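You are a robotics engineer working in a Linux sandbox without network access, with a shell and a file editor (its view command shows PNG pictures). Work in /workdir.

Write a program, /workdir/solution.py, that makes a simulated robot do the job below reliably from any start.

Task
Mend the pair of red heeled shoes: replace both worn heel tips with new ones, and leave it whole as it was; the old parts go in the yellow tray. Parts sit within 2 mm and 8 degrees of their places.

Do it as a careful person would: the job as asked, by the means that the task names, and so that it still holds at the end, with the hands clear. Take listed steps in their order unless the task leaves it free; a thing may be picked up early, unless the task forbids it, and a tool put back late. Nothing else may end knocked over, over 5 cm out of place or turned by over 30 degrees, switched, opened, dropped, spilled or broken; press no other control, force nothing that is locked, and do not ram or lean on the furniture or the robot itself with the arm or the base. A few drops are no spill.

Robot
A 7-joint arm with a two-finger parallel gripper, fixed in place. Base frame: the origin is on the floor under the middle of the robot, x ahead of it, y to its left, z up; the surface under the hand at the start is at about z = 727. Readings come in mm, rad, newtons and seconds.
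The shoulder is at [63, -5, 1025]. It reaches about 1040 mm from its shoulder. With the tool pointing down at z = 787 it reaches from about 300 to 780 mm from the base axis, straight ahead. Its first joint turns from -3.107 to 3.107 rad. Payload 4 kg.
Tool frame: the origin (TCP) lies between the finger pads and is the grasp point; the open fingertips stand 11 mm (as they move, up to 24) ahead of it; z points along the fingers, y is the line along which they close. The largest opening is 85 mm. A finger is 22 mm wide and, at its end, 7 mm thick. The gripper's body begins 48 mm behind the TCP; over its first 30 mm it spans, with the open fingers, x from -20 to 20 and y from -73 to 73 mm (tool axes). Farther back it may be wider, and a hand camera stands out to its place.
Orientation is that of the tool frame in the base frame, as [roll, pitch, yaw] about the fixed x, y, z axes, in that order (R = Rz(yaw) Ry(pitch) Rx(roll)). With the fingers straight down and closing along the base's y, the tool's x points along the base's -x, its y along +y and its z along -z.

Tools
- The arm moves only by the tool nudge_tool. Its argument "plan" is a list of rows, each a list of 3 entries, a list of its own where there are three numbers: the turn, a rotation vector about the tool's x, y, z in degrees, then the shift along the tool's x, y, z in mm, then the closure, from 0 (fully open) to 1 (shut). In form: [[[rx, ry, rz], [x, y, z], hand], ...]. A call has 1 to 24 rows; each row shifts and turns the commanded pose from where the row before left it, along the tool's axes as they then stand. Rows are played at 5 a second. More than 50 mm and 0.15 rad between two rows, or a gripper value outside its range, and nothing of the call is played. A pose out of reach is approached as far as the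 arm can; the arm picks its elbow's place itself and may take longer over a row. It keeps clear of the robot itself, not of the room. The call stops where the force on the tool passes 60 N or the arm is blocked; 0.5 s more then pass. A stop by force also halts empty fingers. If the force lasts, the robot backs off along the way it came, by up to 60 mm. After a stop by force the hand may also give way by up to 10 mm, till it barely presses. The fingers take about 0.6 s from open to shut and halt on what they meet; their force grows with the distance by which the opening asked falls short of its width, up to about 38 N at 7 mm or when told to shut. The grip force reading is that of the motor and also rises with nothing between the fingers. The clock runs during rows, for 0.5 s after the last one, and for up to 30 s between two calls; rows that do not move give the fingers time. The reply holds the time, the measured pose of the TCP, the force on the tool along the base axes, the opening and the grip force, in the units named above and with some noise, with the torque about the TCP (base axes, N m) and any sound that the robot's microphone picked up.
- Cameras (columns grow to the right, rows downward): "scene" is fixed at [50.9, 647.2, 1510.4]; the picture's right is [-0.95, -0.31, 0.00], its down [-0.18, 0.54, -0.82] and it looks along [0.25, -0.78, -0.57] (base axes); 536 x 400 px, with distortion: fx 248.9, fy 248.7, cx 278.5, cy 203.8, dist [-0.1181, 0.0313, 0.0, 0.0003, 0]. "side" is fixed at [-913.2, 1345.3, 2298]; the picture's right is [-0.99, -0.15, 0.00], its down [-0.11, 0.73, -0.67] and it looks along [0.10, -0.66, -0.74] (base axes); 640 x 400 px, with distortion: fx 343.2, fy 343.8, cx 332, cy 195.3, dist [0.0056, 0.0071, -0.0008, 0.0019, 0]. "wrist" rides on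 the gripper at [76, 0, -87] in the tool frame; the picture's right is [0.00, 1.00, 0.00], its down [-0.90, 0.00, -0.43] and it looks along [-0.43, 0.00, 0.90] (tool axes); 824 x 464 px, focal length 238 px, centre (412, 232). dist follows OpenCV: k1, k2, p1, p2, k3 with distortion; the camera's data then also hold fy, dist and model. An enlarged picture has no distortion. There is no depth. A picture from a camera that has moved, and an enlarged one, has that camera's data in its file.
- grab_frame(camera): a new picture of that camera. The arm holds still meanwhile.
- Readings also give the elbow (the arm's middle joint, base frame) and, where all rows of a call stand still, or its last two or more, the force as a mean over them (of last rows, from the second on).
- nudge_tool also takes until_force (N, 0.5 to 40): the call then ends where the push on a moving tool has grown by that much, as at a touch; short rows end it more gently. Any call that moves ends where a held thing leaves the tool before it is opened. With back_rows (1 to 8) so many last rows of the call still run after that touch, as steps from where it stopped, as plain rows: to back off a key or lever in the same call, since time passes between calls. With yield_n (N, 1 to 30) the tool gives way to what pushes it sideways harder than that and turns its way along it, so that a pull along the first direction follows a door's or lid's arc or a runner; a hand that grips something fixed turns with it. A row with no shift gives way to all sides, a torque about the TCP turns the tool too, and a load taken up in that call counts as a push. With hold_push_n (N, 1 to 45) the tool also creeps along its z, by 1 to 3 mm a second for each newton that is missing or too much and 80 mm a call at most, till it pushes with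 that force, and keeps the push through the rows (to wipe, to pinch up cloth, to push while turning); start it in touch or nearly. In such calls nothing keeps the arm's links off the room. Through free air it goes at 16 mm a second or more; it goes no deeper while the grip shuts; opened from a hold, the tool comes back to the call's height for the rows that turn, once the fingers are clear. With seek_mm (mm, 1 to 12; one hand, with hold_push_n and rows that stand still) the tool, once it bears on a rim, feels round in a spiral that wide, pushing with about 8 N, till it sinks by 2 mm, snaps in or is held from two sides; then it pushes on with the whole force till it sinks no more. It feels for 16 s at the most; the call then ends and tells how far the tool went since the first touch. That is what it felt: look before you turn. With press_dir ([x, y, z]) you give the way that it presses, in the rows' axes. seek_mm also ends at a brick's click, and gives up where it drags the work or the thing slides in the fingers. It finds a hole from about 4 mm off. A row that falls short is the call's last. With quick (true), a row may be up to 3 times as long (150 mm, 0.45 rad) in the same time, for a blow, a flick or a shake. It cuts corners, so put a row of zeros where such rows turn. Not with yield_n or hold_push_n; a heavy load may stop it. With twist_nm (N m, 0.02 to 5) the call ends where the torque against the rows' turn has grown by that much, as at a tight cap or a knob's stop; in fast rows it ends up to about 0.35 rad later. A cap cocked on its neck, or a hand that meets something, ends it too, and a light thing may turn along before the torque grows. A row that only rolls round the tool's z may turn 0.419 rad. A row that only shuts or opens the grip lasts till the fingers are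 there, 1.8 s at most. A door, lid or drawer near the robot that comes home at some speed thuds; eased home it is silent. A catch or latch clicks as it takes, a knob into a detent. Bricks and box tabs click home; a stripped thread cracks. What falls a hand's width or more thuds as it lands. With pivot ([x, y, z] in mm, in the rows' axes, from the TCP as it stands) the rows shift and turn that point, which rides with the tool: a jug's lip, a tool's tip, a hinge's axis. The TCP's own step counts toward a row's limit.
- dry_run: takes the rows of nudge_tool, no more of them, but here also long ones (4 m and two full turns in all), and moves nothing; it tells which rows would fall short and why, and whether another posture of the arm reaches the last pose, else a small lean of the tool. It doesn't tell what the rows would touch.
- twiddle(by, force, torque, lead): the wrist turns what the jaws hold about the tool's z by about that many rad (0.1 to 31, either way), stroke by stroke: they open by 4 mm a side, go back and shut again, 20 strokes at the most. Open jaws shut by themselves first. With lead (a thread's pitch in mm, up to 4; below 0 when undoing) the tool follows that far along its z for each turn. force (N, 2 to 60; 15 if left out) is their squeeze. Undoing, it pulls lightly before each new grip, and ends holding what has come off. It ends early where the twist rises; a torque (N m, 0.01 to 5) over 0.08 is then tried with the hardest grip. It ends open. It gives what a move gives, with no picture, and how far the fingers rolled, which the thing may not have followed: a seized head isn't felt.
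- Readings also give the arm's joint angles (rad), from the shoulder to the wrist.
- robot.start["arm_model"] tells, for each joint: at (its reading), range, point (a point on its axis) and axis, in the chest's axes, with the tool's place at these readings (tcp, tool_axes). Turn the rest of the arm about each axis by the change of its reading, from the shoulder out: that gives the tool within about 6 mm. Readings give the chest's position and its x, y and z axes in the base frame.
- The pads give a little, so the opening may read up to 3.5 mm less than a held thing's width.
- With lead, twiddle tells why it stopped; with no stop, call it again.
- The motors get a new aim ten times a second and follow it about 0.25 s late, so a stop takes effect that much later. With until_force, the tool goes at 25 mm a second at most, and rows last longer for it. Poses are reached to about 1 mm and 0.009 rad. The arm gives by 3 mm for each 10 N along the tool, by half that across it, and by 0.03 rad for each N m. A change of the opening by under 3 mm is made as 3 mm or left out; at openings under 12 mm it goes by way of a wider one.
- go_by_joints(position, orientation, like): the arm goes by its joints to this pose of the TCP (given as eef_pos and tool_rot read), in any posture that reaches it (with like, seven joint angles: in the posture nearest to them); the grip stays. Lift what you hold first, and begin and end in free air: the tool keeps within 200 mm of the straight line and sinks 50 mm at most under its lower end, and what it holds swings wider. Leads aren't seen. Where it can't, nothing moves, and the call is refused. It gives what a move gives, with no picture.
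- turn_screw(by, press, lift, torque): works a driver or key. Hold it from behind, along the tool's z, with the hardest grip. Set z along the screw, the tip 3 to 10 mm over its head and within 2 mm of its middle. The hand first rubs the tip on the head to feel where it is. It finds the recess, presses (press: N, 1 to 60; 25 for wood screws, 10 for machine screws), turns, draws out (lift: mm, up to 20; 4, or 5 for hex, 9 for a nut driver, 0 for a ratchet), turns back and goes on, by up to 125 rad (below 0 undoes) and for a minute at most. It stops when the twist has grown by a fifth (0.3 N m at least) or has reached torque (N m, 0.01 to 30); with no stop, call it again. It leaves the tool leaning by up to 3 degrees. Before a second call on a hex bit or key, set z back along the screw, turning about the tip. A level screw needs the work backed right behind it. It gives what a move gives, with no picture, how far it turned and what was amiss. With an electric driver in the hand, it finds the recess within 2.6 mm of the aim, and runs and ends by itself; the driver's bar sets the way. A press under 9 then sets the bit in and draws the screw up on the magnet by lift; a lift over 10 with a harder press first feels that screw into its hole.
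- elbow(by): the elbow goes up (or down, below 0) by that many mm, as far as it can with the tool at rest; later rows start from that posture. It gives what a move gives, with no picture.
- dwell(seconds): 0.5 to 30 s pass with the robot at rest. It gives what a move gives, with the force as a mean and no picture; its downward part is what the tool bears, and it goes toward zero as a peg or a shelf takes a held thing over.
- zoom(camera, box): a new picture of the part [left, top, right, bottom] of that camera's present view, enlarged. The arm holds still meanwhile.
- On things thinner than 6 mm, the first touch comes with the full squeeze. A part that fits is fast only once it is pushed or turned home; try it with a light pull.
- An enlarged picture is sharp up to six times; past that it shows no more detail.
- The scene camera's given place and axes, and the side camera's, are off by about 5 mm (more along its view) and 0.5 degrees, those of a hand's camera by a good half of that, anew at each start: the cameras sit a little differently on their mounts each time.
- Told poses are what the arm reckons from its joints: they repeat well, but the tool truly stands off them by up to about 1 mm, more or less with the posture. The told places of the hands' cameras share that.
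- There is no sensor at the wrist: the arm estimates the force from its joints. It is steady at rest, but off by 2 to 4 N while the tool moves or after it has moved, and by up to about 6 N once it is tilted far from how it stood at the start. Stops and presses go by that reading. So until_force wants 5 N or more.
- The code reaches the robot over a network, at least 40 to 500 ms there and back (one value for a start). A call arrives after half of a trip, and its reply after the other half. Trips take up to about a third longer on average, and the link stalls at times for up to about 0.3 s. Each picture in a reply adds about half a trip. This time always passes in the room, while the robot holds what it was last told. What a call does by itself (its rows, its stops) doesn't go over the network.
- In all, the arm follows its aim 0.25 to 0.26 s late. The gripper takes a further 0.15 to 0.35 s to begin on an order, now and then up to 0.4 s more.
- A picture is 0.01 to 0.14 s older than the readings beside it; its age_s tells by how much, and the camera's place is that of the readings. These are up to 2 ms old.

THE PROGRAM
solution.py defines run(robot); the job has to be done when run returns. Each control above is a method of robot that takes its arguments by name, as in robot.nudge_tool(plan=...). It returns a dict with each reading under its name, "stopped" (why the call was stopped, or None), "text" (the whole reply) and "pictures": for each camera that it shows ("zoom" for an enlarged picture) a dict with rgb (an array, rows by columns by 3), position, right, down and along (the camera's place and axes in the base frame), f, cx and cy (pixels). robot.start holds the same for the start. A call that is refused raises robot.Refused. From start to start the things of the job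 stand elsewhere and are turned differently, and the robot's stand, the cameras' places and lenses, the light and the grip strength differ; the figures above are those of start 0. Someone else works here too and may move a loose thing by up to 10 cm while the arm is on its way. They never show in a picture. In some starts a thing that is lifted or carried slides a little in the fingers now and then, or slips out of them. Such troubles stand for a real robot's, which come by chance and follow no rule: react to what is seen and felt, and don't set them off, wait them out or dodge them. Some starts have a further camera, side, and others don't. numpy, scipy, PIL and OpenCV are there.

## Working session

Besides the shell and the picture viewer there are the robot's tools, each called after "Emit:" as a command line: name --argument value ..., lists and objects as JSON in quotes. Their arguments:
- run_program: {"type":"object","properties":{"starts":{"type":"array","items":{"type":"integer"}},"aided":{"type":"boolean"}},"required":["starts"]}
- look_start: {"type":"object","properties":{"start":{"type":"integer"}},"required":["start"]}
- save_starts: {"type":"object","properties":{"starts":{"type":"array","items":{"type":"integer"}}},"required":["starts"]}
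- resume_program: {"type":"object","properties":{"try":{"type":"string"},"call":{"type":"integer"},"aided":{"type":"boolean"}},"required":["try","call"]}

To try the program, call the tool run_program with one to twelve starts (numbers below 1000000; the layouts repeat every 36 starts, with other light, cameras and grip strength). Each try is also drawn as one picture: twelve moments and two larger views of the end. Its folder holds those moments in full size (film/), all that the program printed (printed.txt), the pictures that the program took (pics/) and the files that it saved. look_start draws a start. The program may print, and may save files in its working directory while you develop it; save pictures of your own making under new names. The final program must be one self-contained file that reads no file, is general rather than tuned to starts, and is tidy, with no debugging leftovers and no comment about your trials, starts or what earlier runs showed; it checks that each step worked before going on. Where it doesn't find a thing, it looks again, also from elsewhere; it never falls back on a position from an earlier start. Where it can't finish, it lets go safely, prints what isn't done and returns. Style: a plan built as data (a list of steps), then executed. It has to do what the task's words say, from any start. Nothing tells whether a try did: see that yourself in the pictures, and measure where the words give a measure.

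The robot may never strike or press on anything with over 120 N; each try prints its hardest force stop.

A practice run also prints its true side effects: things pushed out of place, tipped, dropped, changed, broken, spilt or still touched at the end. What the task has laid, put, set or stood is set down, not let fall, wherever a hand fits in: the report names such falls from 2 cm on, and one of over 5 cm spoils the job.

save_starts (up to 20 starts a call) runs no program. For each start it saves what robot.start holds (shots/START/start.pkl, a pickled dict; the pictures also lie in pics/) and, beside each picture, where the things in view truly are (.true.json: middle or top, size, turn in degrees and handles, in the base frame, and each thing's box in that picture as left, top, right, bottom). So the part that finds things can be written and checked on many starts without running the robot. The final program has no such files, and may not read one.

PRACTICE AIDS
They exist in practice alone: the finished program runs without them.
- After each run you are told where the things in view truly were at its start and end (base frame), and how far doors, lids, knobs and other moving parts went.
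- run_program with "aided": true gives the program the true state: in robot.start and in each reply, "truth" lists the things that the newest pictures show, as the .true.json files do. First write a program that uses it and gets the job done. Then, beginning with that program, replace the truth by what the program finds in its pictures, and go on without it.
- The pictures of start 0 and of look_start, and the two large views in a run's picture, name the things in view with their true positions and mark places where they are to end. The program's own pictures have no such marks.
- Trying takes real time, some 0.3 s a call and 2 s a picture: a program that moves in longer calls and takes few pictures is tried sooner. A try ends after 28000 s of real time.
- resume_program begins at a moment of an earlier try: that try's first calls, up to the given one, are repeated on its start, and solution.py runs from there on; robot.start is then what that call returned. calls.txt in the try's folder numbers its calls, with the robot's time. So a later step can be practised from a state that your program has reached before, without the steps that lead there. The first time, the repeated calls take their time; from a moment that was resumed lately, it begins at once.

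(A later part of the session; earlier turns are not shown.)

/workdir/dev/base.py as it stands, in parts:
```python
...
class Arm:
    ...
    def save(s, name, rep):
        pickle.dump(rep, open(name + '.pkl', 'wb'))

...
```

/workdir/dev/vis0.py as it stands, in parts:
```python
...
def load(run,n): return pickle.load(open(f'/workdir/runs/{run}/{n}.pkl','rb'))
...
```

Emit:
run_program --starts '[166,167,168,169,170,171,172,173,174,175,176,177]'

```text
start 166: the program ran to its end; ended at 988 s after 670 calls; force stops 0; side effects: ht tip1 on the floor; picture: runs/071_start166/film.png
truly, at the start (base frame, mm): black heel tip middle [580.0, 353.0, 736.0], turned -143.0 degrees; black heel tip middle [494.0, 116.0, 735.0], turned 112.0 degrees; worn heel tip middle [606.0, 92.0, 866.0], turned 49.0 degrees; worn heel tip middle [528.0, 161.0, 866.0], turned 49.0 degrees; scrap top [732.0, 11.0, 730.0], turned -41.0 degrees; short orange stud middle [258.0, 325.0, 746.0], turned -41.0 degrees; short orange stud middle [224.0, 356.0, 746.0], turned -41.0 degrees; blue centre cleat middle [293.0, 295.0, 744.0], turned -41.0 degrees; short orange stud middle [189.0, 386.0, 746.0], turned -41.0 degrees; short orange stud middle [155.0, 416.0, 746.0], turned -41.0 degrees
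truly, at the end (base frame, mm): black heel tip middle [528.0, 161.0, 866.0], turned 48.0 degrees; black heel tip middle [801.0, -138.0, 6.0], turned -31.0 degrees; worn heel tip middle [745.0, 34.0, 739.0], turned 48.0 degrees; worn heel tip middle [709.0, -14.0, 740.0], turned 49.0 degrees; scrap top [732.0, 11.0, 730.0], turned -41.0 degrees; yellow tray middle [732.0, 11.0, 740.0], turned -41.0 degrees; blue centre cleat middle [293.0, 295.0, 744.0], turned -41.0 degrees; short orange stud middle [258.0, 325.0, 746.0], turned -41.0 degrees
Trying again: a new tip slipped out of the fingers.
Trying again: a new tip slipped out of the fingers.
Not done: fit a new tip on the right heel (no loose new tip is in sight).
Not done: see that the right heel still has its new tip (no loose new tip is in sight).

start 167: the program ran to its end; ended at 227 s after 138 calls; force stops 0; side effects: none; picture: runs/071_start167/film.png
truly, at the start (base frame, mm): black heel tip middle [326.0, 380.0, 748.0], turned -3.0 degrees; black heel tip middle [239.0, 419.0, 751.0], turned 134.0 degrees; worn heel tip middle [409.0, 223.0, 879.0], turned 44.0 degrees; worn heel tip middle [337.0, 298.0, 879.0], turned 44.0 degrees; scrap top [528.0, 131.0, 743.0], turned -46.0 degrees; yellow tray middle [528.0, 131.0, 753.0], turned -46.0 degrees
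truly, at the end (base frame, mm): black heel tip middle [409.0, 223.0, 879.0], turned 44.0 degrees; black heel tip middle [337.0, 298.0, 879.0], turned 44.0 degrees; worn heel tip middle [546.0, 148.0, 753.0], turned 44.0 degrees; worn heel tip middle [504.0, 110.0, 753.0], turned 44.0 degrees; scrap top [528.0, 131.0, 743.0], turned -46.0 degrees; yellow tray middle [528.0, 131.0, 753.0], turned -46.0 degrees; blue centre cleat middle [113.0, 450.0, 757.0], turned -46.0 degrees; short orange stud middle [81.0, 483.0, 759.0], turned -46.0 degrees
Both heels have new tips, and the worn ones are in the yellow tray.

start 168: the program ran to its end; ended at 648 s after 470 calls; force stops 0; side effects: none; picture: runs/071_start168/film.png
truly, at the start (base frame, mm): black heel tip middle [471.0, 459.0, 745.0], turned -158.0 degrees; black heel tip middle [537.0, 518.0, 745.0], turned 96.0 degrees; worn heel tip middle [547.0, 167.0, 875.0], turned 7.0 degrees; worn heel tip middle [535.0, 271.0, 875.0], turned 7.0 degrees; scrap top [587.0, 23.0, 739.0], turned -83.0 degrees; yellow tray middle [587.0, 23.0, 749.0], turned -83.0 degrees
truly, at the end (base frame, mm): black heel tip middle [532.0, 270.0, 884.0], turned 6.0 degrees; black heel tip middle [547.0, 167.0, 875.0], turned 7.0 degrees; worn heel tip middle [615.0, 24.0, 749.0], turned 7.0 degrees; worn heel tip middle [554.0, 17.0, 749.0], turned 7.0 degrees; scrap top [587.0, 23.0, 739.0], turned -83.0 degrees; yellow tray middle [587.0, 23.0, 749.0], turned -83.0 degrees; blue centre cleat middle [449.0, 527.0, 754.0], turned -83.0 degrees; short orange stud middle [443.0, 573.0, 755.0], turned -83.0 degrees
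Trying again: a new tip slipped out of the fingers.
Trying again: the picture does not show what is on the heel.
Trying again: the picture does not show what is on the heel.
Trying again: the picture does not show what is on the heel.
Trying again: the picture does not show what is on the heel.
Trying again: the picture does not show what is on the heel.
Trying again: the picture does not show what is on the heel.
Trying again: the picture does not show what is on the heel.
Trying again: a new tip slipped out of the fingers.
Trying again: the picture does not show what is on the heel.
Trying again: the picture does not show what is on the heel.
Trying again: the picture does not show what is on the heel.
Trying again: the picture does not show what is on the heel.
Trying again: the picture does not show what is on the heel.
Trying again: the picture does not show what is on the heel.
Trying again: the picture does not show what is on the heel.
Trying again: the picture does not show what is on the heel.
Not done: fit a new tip on the left heel (the picture does not show what is on the heel).
Not done: see that the left heel still has its new tip (the picture does not show what is on the heel).

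start 169: the program ran to its end; ended at 227 s after 150 calls; force stops 0; side effects: none; picture: runs/071_start169/film.png
truly, at the start (base frame, mm): black heel tip middle [512.0, -113.0, 750.0], turned -159.0 degrees; black heel tip middle [532.0, 48.0, 749.0], turned -33.0 degrees; worn heel tip middle [577.0, -106.0, 880.0], turned -5.0 degrees; worn heel tip middle [586.0, -2.0, 880.0], turned -5.0 degrees; scrap top [587.0, -255.0, 744.0], turned -95.0 degrees; blue centre cleat middle [553.0, 267.0, 758.0], turned -95.0 degrees; short orange stud middle [557.0, 312.0, 760.0], turned -95.0 degrees; short orange stud middle [561.0, 358.0, 760.0], turned -95.0 degrees; short orange stud middle [565.0, 404.0, 760.0], turned -95.0 degrees
truly, at the end (base frame, mm): black heel tip middle [587.0, -2.0, 880.0], turned -5.0 degrees; black heel tip middle [578.0, -106.0, 880.0], turned -5.0 degrees; worn heel tip middle [617.0, -257.0, 754.0], turned -5.0 degrees; worn heel tip middle [556.0, -252.0, 754.0], turned -5.0 degrees; scrap top [587.0, -255.0, 744.0], turned -95.0 degrees; yellow tray middle [587.0, -255.0, 754.0], turned -95.0 degrees; blue centre cleat middle [553.0, 267.0, 758.0], turned -95.0 degrees; short orange stud middle [557.0, 312.0, 760.0], turned -95.0 degrees
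Both heels have new tips, and the worn ones are in the yellow tray.

start 170: the program ran to its end; ended at 256 s after 145 calls; force stops 0; side effects: none; picture: runs/071_start170/film.png
truly, at the start (base frame, mm): black heel tip middle [166.0, 517.0, 743.0], turned 138.0 degrees; black heel tip middle [63.0, 497.0, 743.0], turned -104.0 degrees; worn heel tip middle [354.0, 410.0, 872.0], turned 95.0 degrees; worn heel tip middle [250.0, 400.0, 872.0], turned 95.0 degrees; scrap top [499.0, 446.0, 736.0], turned 5.0 degrees; blue centre cleat middle [-8.0, 321.0, 751.0], turned 5.0 degrees; short orange stud middle [-54.0, 317.0, 752.0], turned 5.0 degrees; short orange stud middle [-100.0, 312.0, 752.0], turned 5.0 degrees
truly, at the end (base frame, mm): black heel tip middle [354.0, 410.0, 872.0], turned 95.0 degrees; black heel tip middle [250.0, 400.0, 872.0], turned 95.0 degrees; worn heel tip middle [498.0, 473.0, 747.0], turned 95.0 degrees; worn heel tip middle [503.0, 412.0, 747.0], turned 95.0 degrees; scrap top [499.0, 446.0, 736.0], turned 5.0 degrees; yellow tray middle [499.0, 446.0, 746.0], turned 5.0 degrees; blue centre cleat middle [-8.0, 321.0, 751.0], turned 5.0 degrees; short orange stud middle [-54.0, 317.0, 752.0], turned 5.0 degrees
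Both heels have new tips, and the worn ones are in the yellow tray.

start 171: the program ran to its end; ended at 197 s after 122 calls; force stops 0; side effects: none; picture: runs/071_start171/film.png
truly, at the start (base frame, mm): black heel tip middle [603.0, 254.0, 746.0], turned 141.0 degrees; black heel tip middle [436.0, -19.0, 746.0], turned -71.0 degrees; worn heel tip middle [501.0, 16.0, 876.0], turned 0.0 degrees; worn heel tip middle [501.0, 120.0, 876.0], turned 0.0 degrees; scrap top [525.0, -132.0, 740.0], turned -90.0 degrees; blue centre cleat middle [443.0, 385.0, 755.0], turned -90.0 degrees; short orange stud middle [443.0, 431.0, 756.0], turned -90.0 degrees; short orange stud middle [443.0, 477.0, 756.0], turned -90.0 degrees; short orange stud middle [443.0, 523.0, 756.0], turned -90.0 degrees; short orange stud middle [442.0, 569.0, 756.0], turned -90.0 degrees
truly, at the end (base frame, mm): black heel tip middle [502.0, 16.0, 876.0], turned 0.0 degrees; black heel tip middle [501.0, 120.0, 876.0], turned 0.0 degrees; worn heel tip middle [553.0, -132.0, 750.0], turned 0.0 degrees; worn heel tip middle [493.0, -132.0, 750.0], turned 0.0 degrees; scrap top [525.0, -132.0, 740.0], turned -90.0 degrees; yellow tray middle [525.0, -132.0, 750.0], turned -90.0 degrees; blue centre cleat middle [443.0, 385.0, 755.0], turned -90.0 degrees; short orange stud middle [443.0, 431.0, 756.0], turned -90.0 degrees
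Both heels have new tips, and the worn ones are in the yellow tray.

start 172: the program ran to its end; ended at 213 s after 142 calls; force stops 0; side effects: none; picture: runs/071_start172/film.png
truly, at the start (base frame, mm): black heel tip middle [351.0, 321.0, 733.0], turned -14.0 degrees; black heel tip middle [356.0, 536.0, 733.0], turned 50.0 degrees; worn heel tip middle [530.0, 376.0, 863.0], turned 85.0 degrees; worn heel tip middle [426.0, 384.0, 863.0], turned 85.0 degrees; scrap top [679.0, 386.0, 727.0], turned -5.0 degrees; blue centre cleat middle [157.0, 349.0, 741.0], turned -5.0 degrees; short orange stud middle [111.0, 353.0, 743.0], turned -5.0 degrees; short orange stud middle [66.0, 356.0, 743.0], turned -5.0 degrees; short orange stud middle [20.0, 360.0, 743.0], turned -5.0 degrees; short orange stud middle [-26.0, 363.0, 743.0], turned -5.0 degrees
truly, at the end (base frame, mm): black heel tip middle [426.0, 384.0, 863.0], turned 85.0 degrees; black heel tip middle [530.0, 376.0, 863.0], turned 85.0 degrees; worn heel tip middle [685.0, 410.0, 736.0], turned 174.0 degrees; worn heel tip middle [672.0, 357.0, 736.0], turned 86.0 degrees; scrap top [679.0, 386.0, 727.0], turned -4.0 degrees; yellow tray middle [679.0, 386.0, 737.0], turned -4.0 degrees; blue centre cleat middle [157.0, 349.0, 741.0], turned -5.0 degrees; short orange stud middle [111.0, 353.0, 743.0], turned -5.0 degrees
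Both heels have new tips, and the worn ones are in the yellow tray.

start 173: the program ran to its end; ended at 187 s after 122 calls; force stops 0; side effects: none; picture: runs/071_start173/film.png
truly, at the start (base frame, mm): black heel tip middle [713.0, 320.0, 739.0], turned -123.0 degrees; black heel tip middle [649.0, 280.0, 739.0], turned -145.0 degrees; worn heel tip middle [595.0, -22.0, 868.0], turned 3.0 degrees; worn heel tip middle [590.0, 82.0, 868.0], turned 3.0 degrees; scrap top [625.0, -169.0, 732.0], turned -87.0 degrees; blue centre cleat middle [521.0, 343.0, 747.0], turned -87.0 degrees; short orange stud middle [519.0, 389.0, 748.0], turned -87.0 degrees; short orange stud middle [516.0, 435.0, 748.0], turned -87.0 degrees; short orange stud middle [514.0, 481.0, 748.0], turned -87.0 degrees; short orange stud middle [511.0, 527.0, 748.0], turned -87.0 degrees
truly, at the end (base frame, mm): black heel tip middle [596.0, -22.0, 869.0], turned 3.0 degrees; black heel tip middle [590.0, 82.0, 868.0], turned 3.0 degrees; worn heel tip middle [656.0, -168.0, 743.0], turned 3.0 degrees; worn heel tip middle [596.0, -171.0, 743.0], turned 3.0 degrees; scrap top [625.0, -169.0, 732.0], turned -87.0 degrees; yellow tray middle [625.0, -169.0, 742.0], turned -87.0 degrees; blue centre cleat middle [521.0, 343.0, 747.0], turned -87.0 degrees; short orange stud middle [519.0, 389.0, 748.0], turned -87.0 degrees
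Both heels have new tips, and the worn ones are in the yellow tray.

start 174: the program ran to its end; ended at 209 s after 127 calls; force stops 0; side effects: none; picture: runs/071_start174/film.png
truly, at the start (base frame, mm): black heel tip middle [360.0, 503.0, 740.0], turned -45.0 degrees; black heel tip middle [523.0, 277.0, 741.0], turned 107.0 degrees; worn heel tip middle [522.0, 347.0, 871.0], turned 84.0 degrees; worn heel tip middle [418.0, 358.0, 871.0], turned 84.0 degrees; scrap top [671.0, 353.0, 735.0], turned -6.0 degrees
truly, at the end (base frame, mm): black heel tip middle [522.0, 347.0, 870.0], turned 84.0 degrees; black heel tip middle [418.0, 358.0, 870.0], turned 84.0 degrees; worn heel tip middle [678.0, 380.0, 745.0], turned 174.0 degrees; worn heel tip middle [669.0, 320.0, 745.0], turned 84.0 degrees; scrap top [671.0, 353.0, 735.0], turned -6.0 degrees; yellow tray middle [671.0, 353.0, 745.0], turned -6.0 degrees; blue centre cleat middle [149.0, 331.0, 749.0], turned -6.0 degrees; short orange stud middle [103.0, 336.0, 751.0], turned -6.0 degrees
Both heels have new tips, and the worn ones are in the yellow tray.

start 175: the program ran to its end; ended at 206 s after 137 calls; force stops 0; side effects: none; picture: runs/071_start175/film.png
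truly, at the start (base frame, mm): black heel tip middle [266.0, 463.0, 747.0], turned 178.0 degrees; black heel tip middle [314.0, 600.0, 748.0], turned -85.0 degrees; worn heel tip middle [403.0, 345.0, 877.0], turned 47.0 degrees; worn heel tip middle [328.0, 416.0, 877.0], turned 47.0 degrees; scrap top [526.0, 259.0, 741.0], turned -43.0 degrees; yellow tray middle [526.0, 259.0, 751.0], turned -43.0 degrees
truly, at the end (base frame, mm): black heel tip middle [404.0, 345.0, 877.0], turned 47.0 degrees; black heel tip middle [328.0, 416.0, 877.0], turned 47.0 degrees; worn heel tip middle [544.0, 277.0, 752.0], turned 47.0 degrees; worn heel tip middle [502.0, 234.0, 752.0], turned 47.0 degrees; scrap top [526.0, 259.0, 741.0], turned -43.0 degrees; yellow tray middle [526.0, 259.0, 751.0], turned -43.0 degrees; blue centre cleat middle [97.0, 557.0, 756.0], turned -43.0 degrees; short orange stud middle [63.0, 589.0, 757.0], turned -43.0 degrees
Both heels have new tips, and the worn ones are in the yellow tray.

start 176: the program ran to its end; ended at 219 s after 121 calls; force stops 0; side effects: none; picture: runs/071_start176/film.png
truly, at the start (base frame, mm): black heel tip middle [293.0, 649.0, 745.0], turned 65.0 degrees; black heel tip middle [420.0, 286.0, 744.0], turned -174.0 degrees; worn heel tip middle [448.0, 341.0, 875.0], turned 51.0 degrees; worn heel tip middle [367.0, 406.0, 875.0], turned 51.0 degrees; scrap top [578.0, 266.0, 739.0], turned -39.0 degrees; yellow tray middle [578.0, 266.0, 749.0], turned -39.0 degrees
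truly, at the end (base frame, mm): black heel tip middle [448.0, 341.0, 875.0], turned 51.0 degrees; black heel tip middle [367.0, 406.0, 875.0], turned 51.0 degrees; worn heel tip middle [593.0, 286.0, 749.0], turned 51.0 degrees; worn heel tip middle [555.0, 240.0, 749.0], turned 51.0 degrees; scrap top [578.0, 266.0, 739.0], turned -39.0 degrees; yellow tray middle [578.0, 266.0, 749.0], turned -39.0 degrees; blue centre cleat middle [125.0, 528.0, 753.0], turned -39.0 degrees; short orange stud middle [89.0, 557.0, 755.0], turned -39.0 degrees
Both heels have new tips, and the worn ones are in the yellow tray.

start 177: the program ran to its end; ended at 206 s after 121 calls; force stops 0; side effects: none; picture: runs/071_start177/film.png
truly, at the start (base frame, mm): black heel tip middle [679.0, 343.0, 734.0], turned -153.0 degrees; black heel tip middle [509.0, 266.0, 734.0], turned -140.0 degrees; worn heel tip middle [605.0, 36.0, 864.0], turned 1.0 degrees; worn heel tip middle [603.0, 140.0, 864.0], turned 1.0 degrees; scrap top [630.0, -112.0, 728.0], turned -89.0 degrees
truly, at the end (base frame, mm): black heel tip middle [605.0, 36.0, 864.0], turned 1.0 degrees; black heel tip middle [603.0, 140.0, 864.0], turned 1.0 degrees; worn heel tip middle [659.0, -111.0, 738.0], turned 1.0 degrees; worn heel tip middle [600.0, -111.0, 738.0], turned 1.0 degrees; scrap top [630.0, -112.0, 728.0], turned -89.0 degrees; yellow tray middle [630.0, -112.0, 738.0], turned -89.0 degrees; blue centre cleat middle [543.0, 404.0, 742.0], turned -89.0 degrees; short orange stud middle [542.0, 450.0, 744.0], turned -89.0 degrees
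Both heels have new tips, and the worn ones are in the yellow tray.
```

```bash
cd /workdir && ls runs/071_start168 runs/071_start168/pics | head -150 | tr '\n' ' '; echo; sed -n 60,130p runs/071_start168/calls.txt | tr '\n' ';'; cat dev/trace.py
```

```text
runs/071_start168: calls.txt film film.png pics printed.txt solution.py  runs/071_start168/pics: 000_scene.json 000_scene.png 000_side.json 000_side.png 000_wrist.json 000_wrist.png 005_zoom.json 005_zoom.png 006_wrist.json 006_wrist.png 007_zoom.json 007_zoom.png 008_zoom.json 008_zoom.png 011_zoom.json 011_zoom.png 012_zoom.json 012_zoom.png 014_zoom.json 014_zoom.png 015_zoom.json 015_zoom.png 018_zoom.json 018_zoom.png 019_zoom.json 019_zoom.png 023_wrist.json 023_wrist.png 024_zoom.json 024_zoom.png 025_zoom.json 025_zoom.png 027_zoom.json 027_zoom.png 030_zoom.json 030_zoom.png 033_wrist.json 033_wrist.png 044_wrist.json 044_wrist.png 045_zoom.json 045_zoom.png 053_wrist.json 053_wrist.png 054_zoom.json 054_zoom.png 065_wrist.json 065_wrist.png 066_zoom.json 066_zoom.png 074_wrist.json 074_wrist.png 075_zoom.json 075_zoom.png 076_zoom.json 076_zoom.png 079_zoom.json 079_zoom.png 081_wrist.json 081_wrist.png 082_zoom.json 082_zoom.png 083_zoom.json 083_zoom.png 084_zoom.json 084_zoom.png 087_zoom.json 087_zoom.png 091_zoom.json 091_zoom.png 097_zoom.json 097_zoom.png 100_zoom.json 100_zoom.png 106_zoom.json 106_zoom.png 107_zoom.json 107_zoom.png 108_zoom.json 108_zoom.png 109_zoom.json 109_zoom.png 110_zoom.json 110_zoom.png 111_zoom.json 111_zoom.png 112_zoom.json 112_zoom.png 114_zoom.json 114_zoom.png 117_wrist.json 117_wrist.png 118_zoom.json 118_zoom.png 119_zoom.json 119_zoom.png 120_zoom.json 120_zoom.png 121_zoom.json 121_zoom.png 123_zoom.json 123_zoom.png 124_wrist.json 124_wrist.png 127_wrist.json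 127_wrist.png 129_wrist.json 129_wrist.png 130_zoom.json 130_zoom.png 133_wrist.json 133_wrist.png 135_wrist.json 135_wrist.png 138_wrist.json 138_wrist.png 140_wrist.json 140_wrist.png 142_wrist.json 142_wrist.png 145_wrist.json 145_wrist.png 146_zoom.json 146_zoom.png 147_zoom.json 147_zoom.png 148_zoom.json 148_zoom.png 150_wrist.json 150_wrist.png 153_wrist.json 153_wrist.png 155_wrist.json 155_wrist.png 157_wrist.json 157_wrist.png 158_zoom.json 158_zoom.png 159_zoom.json 159_zoom.png 160_zoom.json 
60 90.3 s grab_frame;61 91.4 s zoom;62 92.2 s zoom;63 95.2 s nudge_tool;64 95.4 s zoom;65 98.0 s nudge_tool;66 98.3 s grab_frame;67 99.0 s zoom;68 99.8 s zoom;69 100.7 s zoom;70 102.7 s nudge_tool;71 103.0 s zoom;72 106.8 s nudge_tool;73 109.2 s nudge_tool;74 109.4 s zoom;75 111.1 s nudge_tool;76 112.9 s nudge_tool;77 115.2 s nudge_tool;78 117.5 s nudge_tool;79 117.8 s zoom;80 122.2 s nudge_tool;81 122.5 s zoom;82 125.6 s nudge_tool;83 126.6 s nudge_tool;84 127.9 s nudge_tool;85 131.3 s nudge_tool;86 131.6 s zoom;87 132.0 s zoom;88 132.4 s zoom;89 132.9 s zoom;90 133.3 s zoom;91 133.8 s zoom;92 134.4 s zoom;93 136.0 s nudge_tool;94 136.3 s zoom;95 138.7 s nudge_tool;96 138.9 s grab_frame;97 139.6 s zoom;98 140.3 s zoom;99 141.0 s zoom;100 141.8 s zoom;101 144.8 s nudge_tool;102 145.1 s zoom;103 145.8 s grab_frame;104 147.7 s nudge_tool;105 147.9 s grab_frame;106 151.3 s nudge_tool;107 151.6 s grab_frame;108 152.1 s zoom;109 155.8 s nudge_tool;110 156.1 s grab_frame;111 160.2 s nudge_tool;112 160.5 s grab_frame;113 165.0 s nudge_tool;114 165.3 s grab_frame;115 169.8 s nudge_tool;116 170.0 s grab_frame;117 173.1 s nudge_tool;118 173.4 s grab_frame;119 175.8 s nudge_tool;120 176.0 s grab_frame;121 176.7 s zoom;122 177.4 s zoom;123 178.2 s zoom;124 182.4 s nudge_tool;125 182.6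 s grab_frame;126 189.3 s nudge_tool;127 189.6 s grab_frame;128 192.4 s nudge_tool;129 192.7 s grab_frame;130 196.2 s nudge_tool;

# ======================= dev tracing (not part of the final program)
import time as _time
np.set_printoptions(precision=1, suppress=True, linewidth=200)
_log = open('log.txt', 'w'); _print = print
def print(*a, **k):
    _print(*a, **k)
    if 'file' not in k: _print('##', *a, file=_log)
_depth = [0]; _job = [None]; _clock = [0.0]; _calls = [0]; _kept = {}
def _f(v):
    if isinstance(v, np.ndarray) and v.shape == (4, 4):
        b = _job[0].bench
        T = v if b is None else inverse(b) @ v
        return f'<{T[:3,3]} {Rotation.from_matrix(T[:3,:3]).as_euler("xyz", degrees=True).round()}>'
    if isinstance(v, np.ndarray) and v.shape == (3,):
        b = _job[0].bench
        return str(v if b is None else apply(inverse(b), v))
    if isinstance(v, Tip): return f'Tip({v.kind},{_f(v.frame)})'
    if isinstance(v, (tuple, list)): return '(' + ', '.join(_f(x) for x in v) + ')'
    if isinstance(v, (float, np.floating)): return f'{v:.2f}'
    if isinstance(v, View): return 'view'
    if isinstance(v, Choice): return _f(v.tool)
    if callable(v): return 'fn'
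    return str(v)
def _say(*a): print(f'{_calls[0]:3d} {_clock[0]:6.1f}', '  ' * _depth[0] + ' '.join(str(x) for x in a), file=_log, flush=True)
def _trace(cls, name, enter=True):
    f = getattr(cls, name)
    def g(self, *a, **k):
        if cls is Job: _job[0] = self
        if enter: _say(name, *[_f(x) for x in a])
        _depth[0] += 1
        try: r = f(self, *a, **k)
        finally: _depth[0] -= 1
        if not enter: _say(name, *[_f(x) for x in a], '->', _f(r))
        elif r is not None: _say(name, '->', _f(r))
        if name in ('measure_held', 'close_on') and self.held:
            T = inverse(self.held.grasp); _say('  held', T[:3, 3].round(2), np.degrees(rotvec(DOWN @ T[:3, :3])), 'w', self.arm.width)
        if name == 'find_shoes':
            _say('bench', self.bench[:3, 3], round(np.degrees(heading(self.bench)), 1), _f(list(self.seats.values())), self.heels, 'pale', self.pale, 'mount', self.eye.mount[:3, 3])
        if name == 'locate_tray': _say('  tray', _f(self.tray.frame), self.tray.share, self.tray.level)
        return r
    setattr(cls, name, g)
for _n in ('measure_camera', 'find_shoes', 'remove_worn_tip', 'fit_new_tip', 'clear_hand', 'empty_hand', 'pull_off', 'put_in_tray', 'search', 'pick_up', 'lay_aside',
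           'insert', 'press_home', 'push_down', 'close_on', 'set_down', 'look_closely', 'check_new_tip', 'drag', 'stretch'):
    if hasattr(Job, _n): _trace(Job, _n)
for _n in ('examine', 'read_heel', 'measure_held', 'locate_tray', 'count_in_tray', 'measure_shoes'):
    if hasattr(Job, _n): _trace(Job, _n, False)
def _ptrace(name):
    f = getattr(Planner, name)
    def g(self, *a, **k):
        t0 = _time.process_time(); r = f(self, *a, **k)
        if name == 'grasp_for' and len(a) > 2: return r
        g = ''
        if r.tool is not None and name.startswith('grasp'):
            G = inverse(a[0]) @ r.tool; g = f'{G[:3,3]} lean {np.degrees(lean_of(G)):.0f} yaw {np.degrees(yaw_and_lean(G)[0]):.0f}'
        _say(name, _f(r.cost), _f(r.opening), _f(r.tool), g, f'{_time.process_time()-t0:.1f}s'); return r
    setattr(Planner, name, g)
for _n in ('grasp_for', 'grasp_to_pull', 'place_on_bench', 'place_in_tray'): _ptrace(_n)
_states = []; _poses = []
_play = Arm.play
def _play2(self, poses, *a, **k):
    for first in range(0, len(poses), 24):
        _poses[:] = poses[first:first + 24]
        if not _play(self, poses[first:first + 24], *a, **k): return False
    return True
Arm.play = _play2
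_note = Arm.note; _hot = [0]
def _note2(self, reply):
    _note(self, reply); self.text = reply['text']; _clock[0] = reply['time']
    if reply is not self.robot.start: _calls[0] += 1
    _states.append((_calls[0], reply['time'], self.tool, list(self.joints), list(reply['elbow']), bool(self.stopped), bool(_job[0] and _job[0].held), list(_poses)))
    _poses.clear()
    heard = [l for l in reply['text'].splitlines() if l.startswith('heard')]
    _peak[0] = max(_peak[0], -self.force[2])
    if _job[0] and (self.stopped or heard or 'out of reach' in self.text or np.abs(self.force).max() > 7):
        _say('  !', self.stopped and self.stopped[:90], heard, 'F', self.force, 'w', self.width, _f(self.tool), 'aim z', _f(self.aim[2, 3] - self.tool[2, 3]), 'SHORT ' + str(self.joints) if 'out of reach' in self.text else '')
Arm.note = _note2
for _n in ('whole', 'close_up'):
    def _mk(f):
        def g(self, *a):
            v = f(self, *a); _calls[0] += 1; v.call = _calls[0]
            _kept[_calls[0]] = (v.frame, v.f, v.centre, cv2.imencode('.png', v.rgb)[1], self.arm.tool, self.arm.width, a); return v
        return g
    setattr(Eye, _n, _mk(getattr(Eye, _n)))
_ft = find_tip
def find_tip(view, room, sketches, near, e=()):
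    r = _ft(view, room, sketches, near, e); _say('  find_tip', _f(r), 'agree', _f(agreement(view, sketches.model, r)), 'tone', _f(face_tone(view, r))); return r
_fh = find_held
def find_held(view, model, tool, guess):
    r = _fh(view, model, tool, guess); _say('  find_held moved', _f(apart(r[0], guess)), 'agree', _f(r[1])); return r
_tm = tray_misfit
def tray_misfit(*a):
    r = _tm(*a); _say('tray_misfit', _f(r)); return r
_trace(Job, 'approach')
_seek = Arm.seek
def _seek2(self, *a):
    _seek(self, *a); _say('SEEK', [l for l in self.text.splitlines() if l.startswith(('the tool went', 'stopped', 'heard', 'mean'))], _f(self.tool), 'F', self.force)
Arm.seek = _seek2
_me = Arm.move_elbow
def _me2(self, by):
    _me(self, by); _say('ELBOW', by, self.joints)
Arm.move_elbow = _me2
_tug = Arm.tug; _peak = [0]
def _tug2(self):
    _peak[0] = 0; _hot[0] = 1; q = np.array(self.joints); d = np.linalg.norm((self.tool[:3, 3] - self.shoulder)[:2])
    r = _tug(self); _hot[0] = 0; _say('TUG', r, 'peak', _peak[0], 'dist', round(d), str(q.round(2).tolist())); return r
Arm.tug = _tug2
_run = run
def run(robot):
    import pickle
    try: _run(robot)
    finally:
        j = _job[0]; pickle.dump(dict(views=_kept, states=_states, start={k: v for k, v in robot.start.items() if k != 'pictures'}, bench=j.bench, seats=j.seats, tray=j.tray and j.tray.frame), open('data.pkl', 'wb'))
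PLAN = [(n, getattr(Job, s.__name__), a) for n, s, a in PLAN]
_trace(Job, 'unwind')

def _wtrace(name):
    f = getattr(Planner, name)
    def g(self, *a):
        r = f(self, *a); _say(name, len(r), *[_f(p[:3, 3]) for p in r[-3:]]); return r
    setattr(Planner, name, g)
for _n in ('way_inland', 'low_turn'): _wtrace(_n)
```

View /workdir/runs/071_start168/film.png

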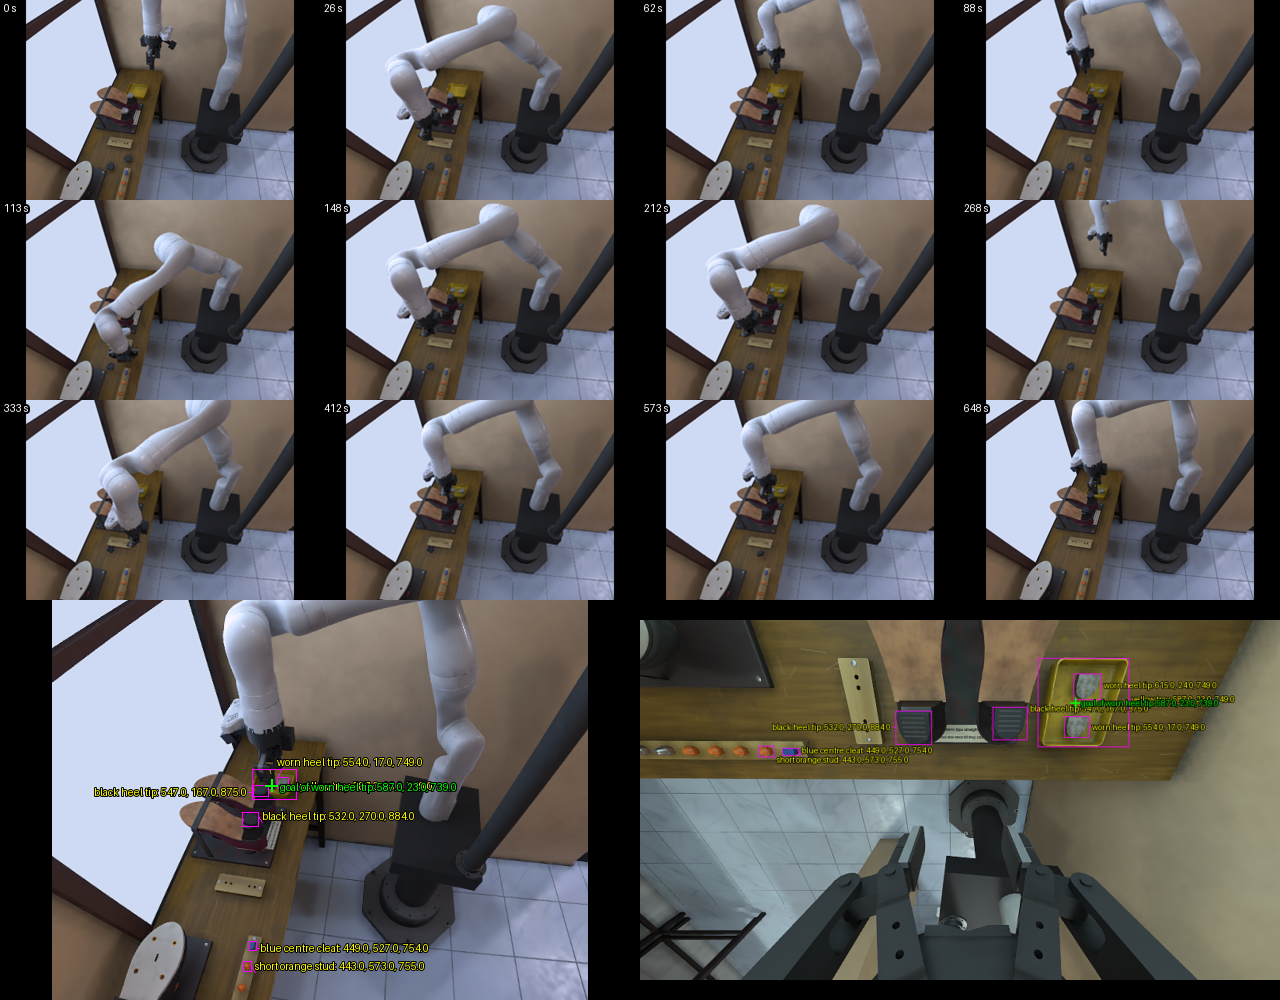

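```bash
cd /workdir && ls runs/071_start168/pics/*.png | tail -42 | xargs -n1 basename | tr '\n' ' '; sed -n 415,470p runs/071_start168/calls.txt | tr '\n' ';'; python - <<'EOF'
from PIL import Image, ImageDraw
import glob
fs=sorted(glob.glob('/workdir/runs/071_start168/pics/*_zoom.png'))
pick=[f for f in fs if f[-12:-9] in('079','097','100','106','112')]+fs[-16:-6]
W=Image.new('RGB',(1236,5*232))
for i,f in enumerate(pick):
    im=Image.open(f).convert('RGB').resize((412,232)); ImageDraw.Draw(im).text((3,3),f[-12:],fill='yellow'); W.paste(im,(i%3*412,i//3*232))
W.save('/workdir/v/m168.png')
EOF
```

```text
453_zoom.png 454_zoom.png 455_zoom.png 456_zoom.png 458_wrist.png 459_zoom.png 460_zoom.png 462_wrist.png 463_zoom.png 464_zoom.png 465_zoom.png 466_zoom.png 467_zoom.png 468_zoom.png 471_wrist.png 472_zoom.png 473_zoom.png 474_zoom.png 475_zoom.png 476_zoom.png 477_zoom.png 478_zoom.png 479_zoom.png 480_zoom.png 482_wrist.png 484_wrist.png 487_zoom.png 493_zoom.png 495_zoom.png 501_zoom.png 504_wrist.png 505_zoom.png 506_zoom.png 508_zoom.png 509_zoom.png 510_zoom.png 511_zoom.png 512_zoom.png 513_zoom.png 514_zoom.png 515_zoom.png 517_zoom.png 415 565.1 s zoom;416 568.3 s nudge_tool;417 568.6 s grab_frame;418 569.2 s zoom;419 569.9 s zoom;420 570.7 s zoom;421 571.3 s zoom;422 572.1 s zoom;423 572.9 s zoom;424 576.3 s nudge_tool;425 576.6 s grab_frame;426 577.2 s zoom;427 578.0 s zoom;428 578.7 s zoom;429 579.4 s zoom;430 580.1 s zoom;431 580.9 s zoom;432 581.6 s zoom;433 582.3 s zoom;434 583.0 s zoom;435 589.2 s nudge_tool;436 589.5 s grab_frame;437 592.8 s nudge_tool;438 593.1 s grab_frame;439 598.4 s nudge_tool;440 601.0 s nudge_tool;441 601.2 s zoom;442 603.6 s nudge_tool;443 605.5 s nudge_tool;444 607.2 s nudge_tool;445 609.5 s nudge_tool;446 609.8 s zoom;447 612.7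 s nudge_tool;448 613.0 s zoom;449 617.3 s nudge_tool;450 625.8 s nudge_tool;451 627.5 s nudge_tool;452 629.8 s nudge_tool;453 633.4 s nudge_tool;454 633.8 s zoom;455 635.8 s nudge_tool;456 636.1 s grab_frame;457 637.1 s zoom;458 637.8 s zoom;459 641.4 s nudge_tool;460 641.7 s zoom;461 642.1 s zoom;462 642.6 s zoom;463 643.0 s zoom;464 643.4 s zoom;465 643.9 s zoom;466 644.3 s zoom;467 644.7 s zoom;468 646.3 s nudge_tool;469 646.5 s zoom;470 648.3 s nudge_tool;
```

View /workdir/v/m168.png

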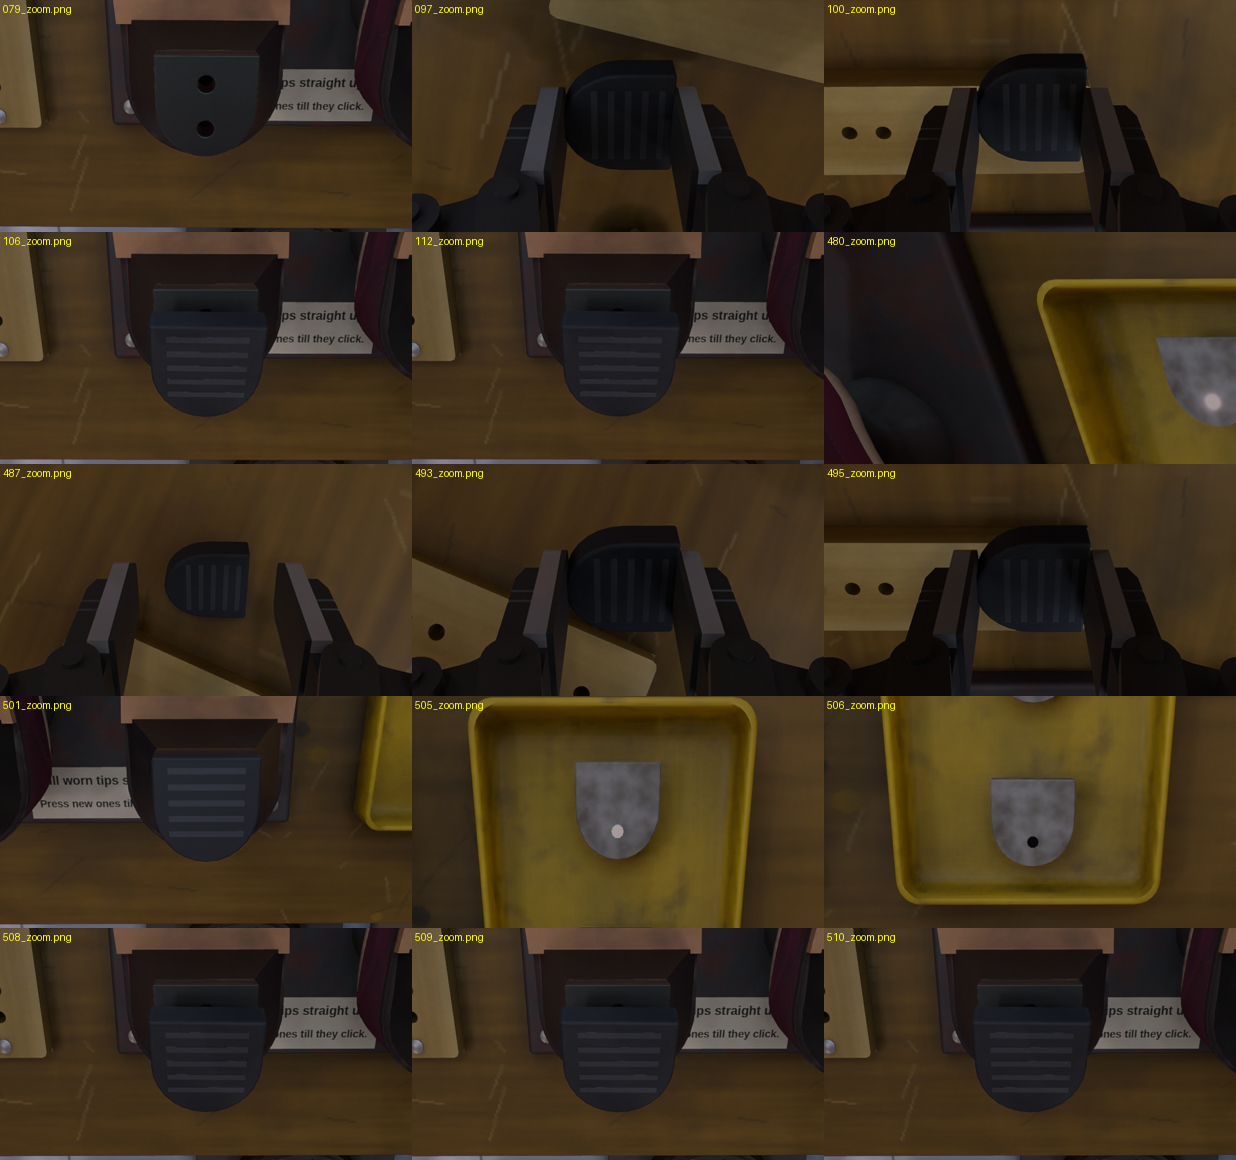

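```bash
cd /workdir && sed -n 80,135p runs/071_start166/calls.txt | tr '\n' ';'; python - <<'EOF'
from PIL import Image, ImageDraw
import glob,json,numpy as np
fs=sorted(glob.glob('/workdir/runs/071_start166/pics/*_zoom.png'))
pick=[f for f in fs if 80<int(f[-12:-9])<175][:30]
W=Image.new('RGB',(1545,6*174)); a=np.radians(49); R=np.array([[np.cos(a),np.sin(a),0],[-np.sin(a),np.cos(a),0],[0,0,1]])
for i,f in enumerate(pick):
    j=json.load(open(f[:-3]+'json')); p=R@(np.array(j['position'])-(567,126.5,726))
    im=Image.open(f).convert('RGB').resize((309,174)); ImageDraw.Draw(im).text((3,3),f[-12:-9]+' '+str(p.round()),fill='yellow'); W.paste(im,(i%5*309,i//5*174))
W.save('/workdir/v/m166.png')
EOF
```

```text
80 125.3 s nudge_tool;81 130.1 s nudge_tool;82 130.3 s zoom;83 136.6 s nudge_tool;84 139.1 s nudge_tool;85 139.4 s zoom;86 142.2 s nudge_tool;87 143.6 s nudge_tool;88 147.2 s nudge_tool;89 147.5 s zoom;90 148.8 s nudge_tool;91 149.0 s grab_frame;92 149.7 s zoom;93 152.8 s nudge_tool;94 153.0 s grab_frame;95 153.6 s zoom;96 154.4 s zoom;97 157.1 s nudge_tool;98 157.4 s grab_frame;99 160.0 s nudge_tool;100 160.2 s grab_frame;101 163.2 s nudge_tool;102 163.5 s grab_frame;103 167.7 s nudge_tool;104 168.0 s grab_frame;105 172.5 s nudge_tool;106 172.8 s grab_frame;107 177.4 s nudge_tool;108 177.7 s grab_frame;109 180.8 s nudge_tool;110 181.0 s grab_frame;111 184.3 s nudge_tool;112 184.6 s grab_frame;113 185.2 s zoom;114 188.6 s nudge_tool;115 188.8 s grab_frame;116 194.6 s nudge_tool;117 194.9 s grab_frame;118 198.2 s nudge_tool;119 198.5 s grab_frame;120 201.4 s nudge_tool;121 201.6 s grab_frame;122 202.2 s zoom;123 203.0 s zoom;124 203.8 s zoom;125 204.5 s zoom;126 205.2 s zoom;127 205.9 s zoom;128 208.8 s nudge_tool;129 209.2 s zoom;130 212.8 s nudge_tool;131 213.1 s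 grab_frame;132 215.7 s nudge_tool;133 216.1 s grab_frame;134 218.8 s nudge_tool;135 219.0 s grab_frame;
```

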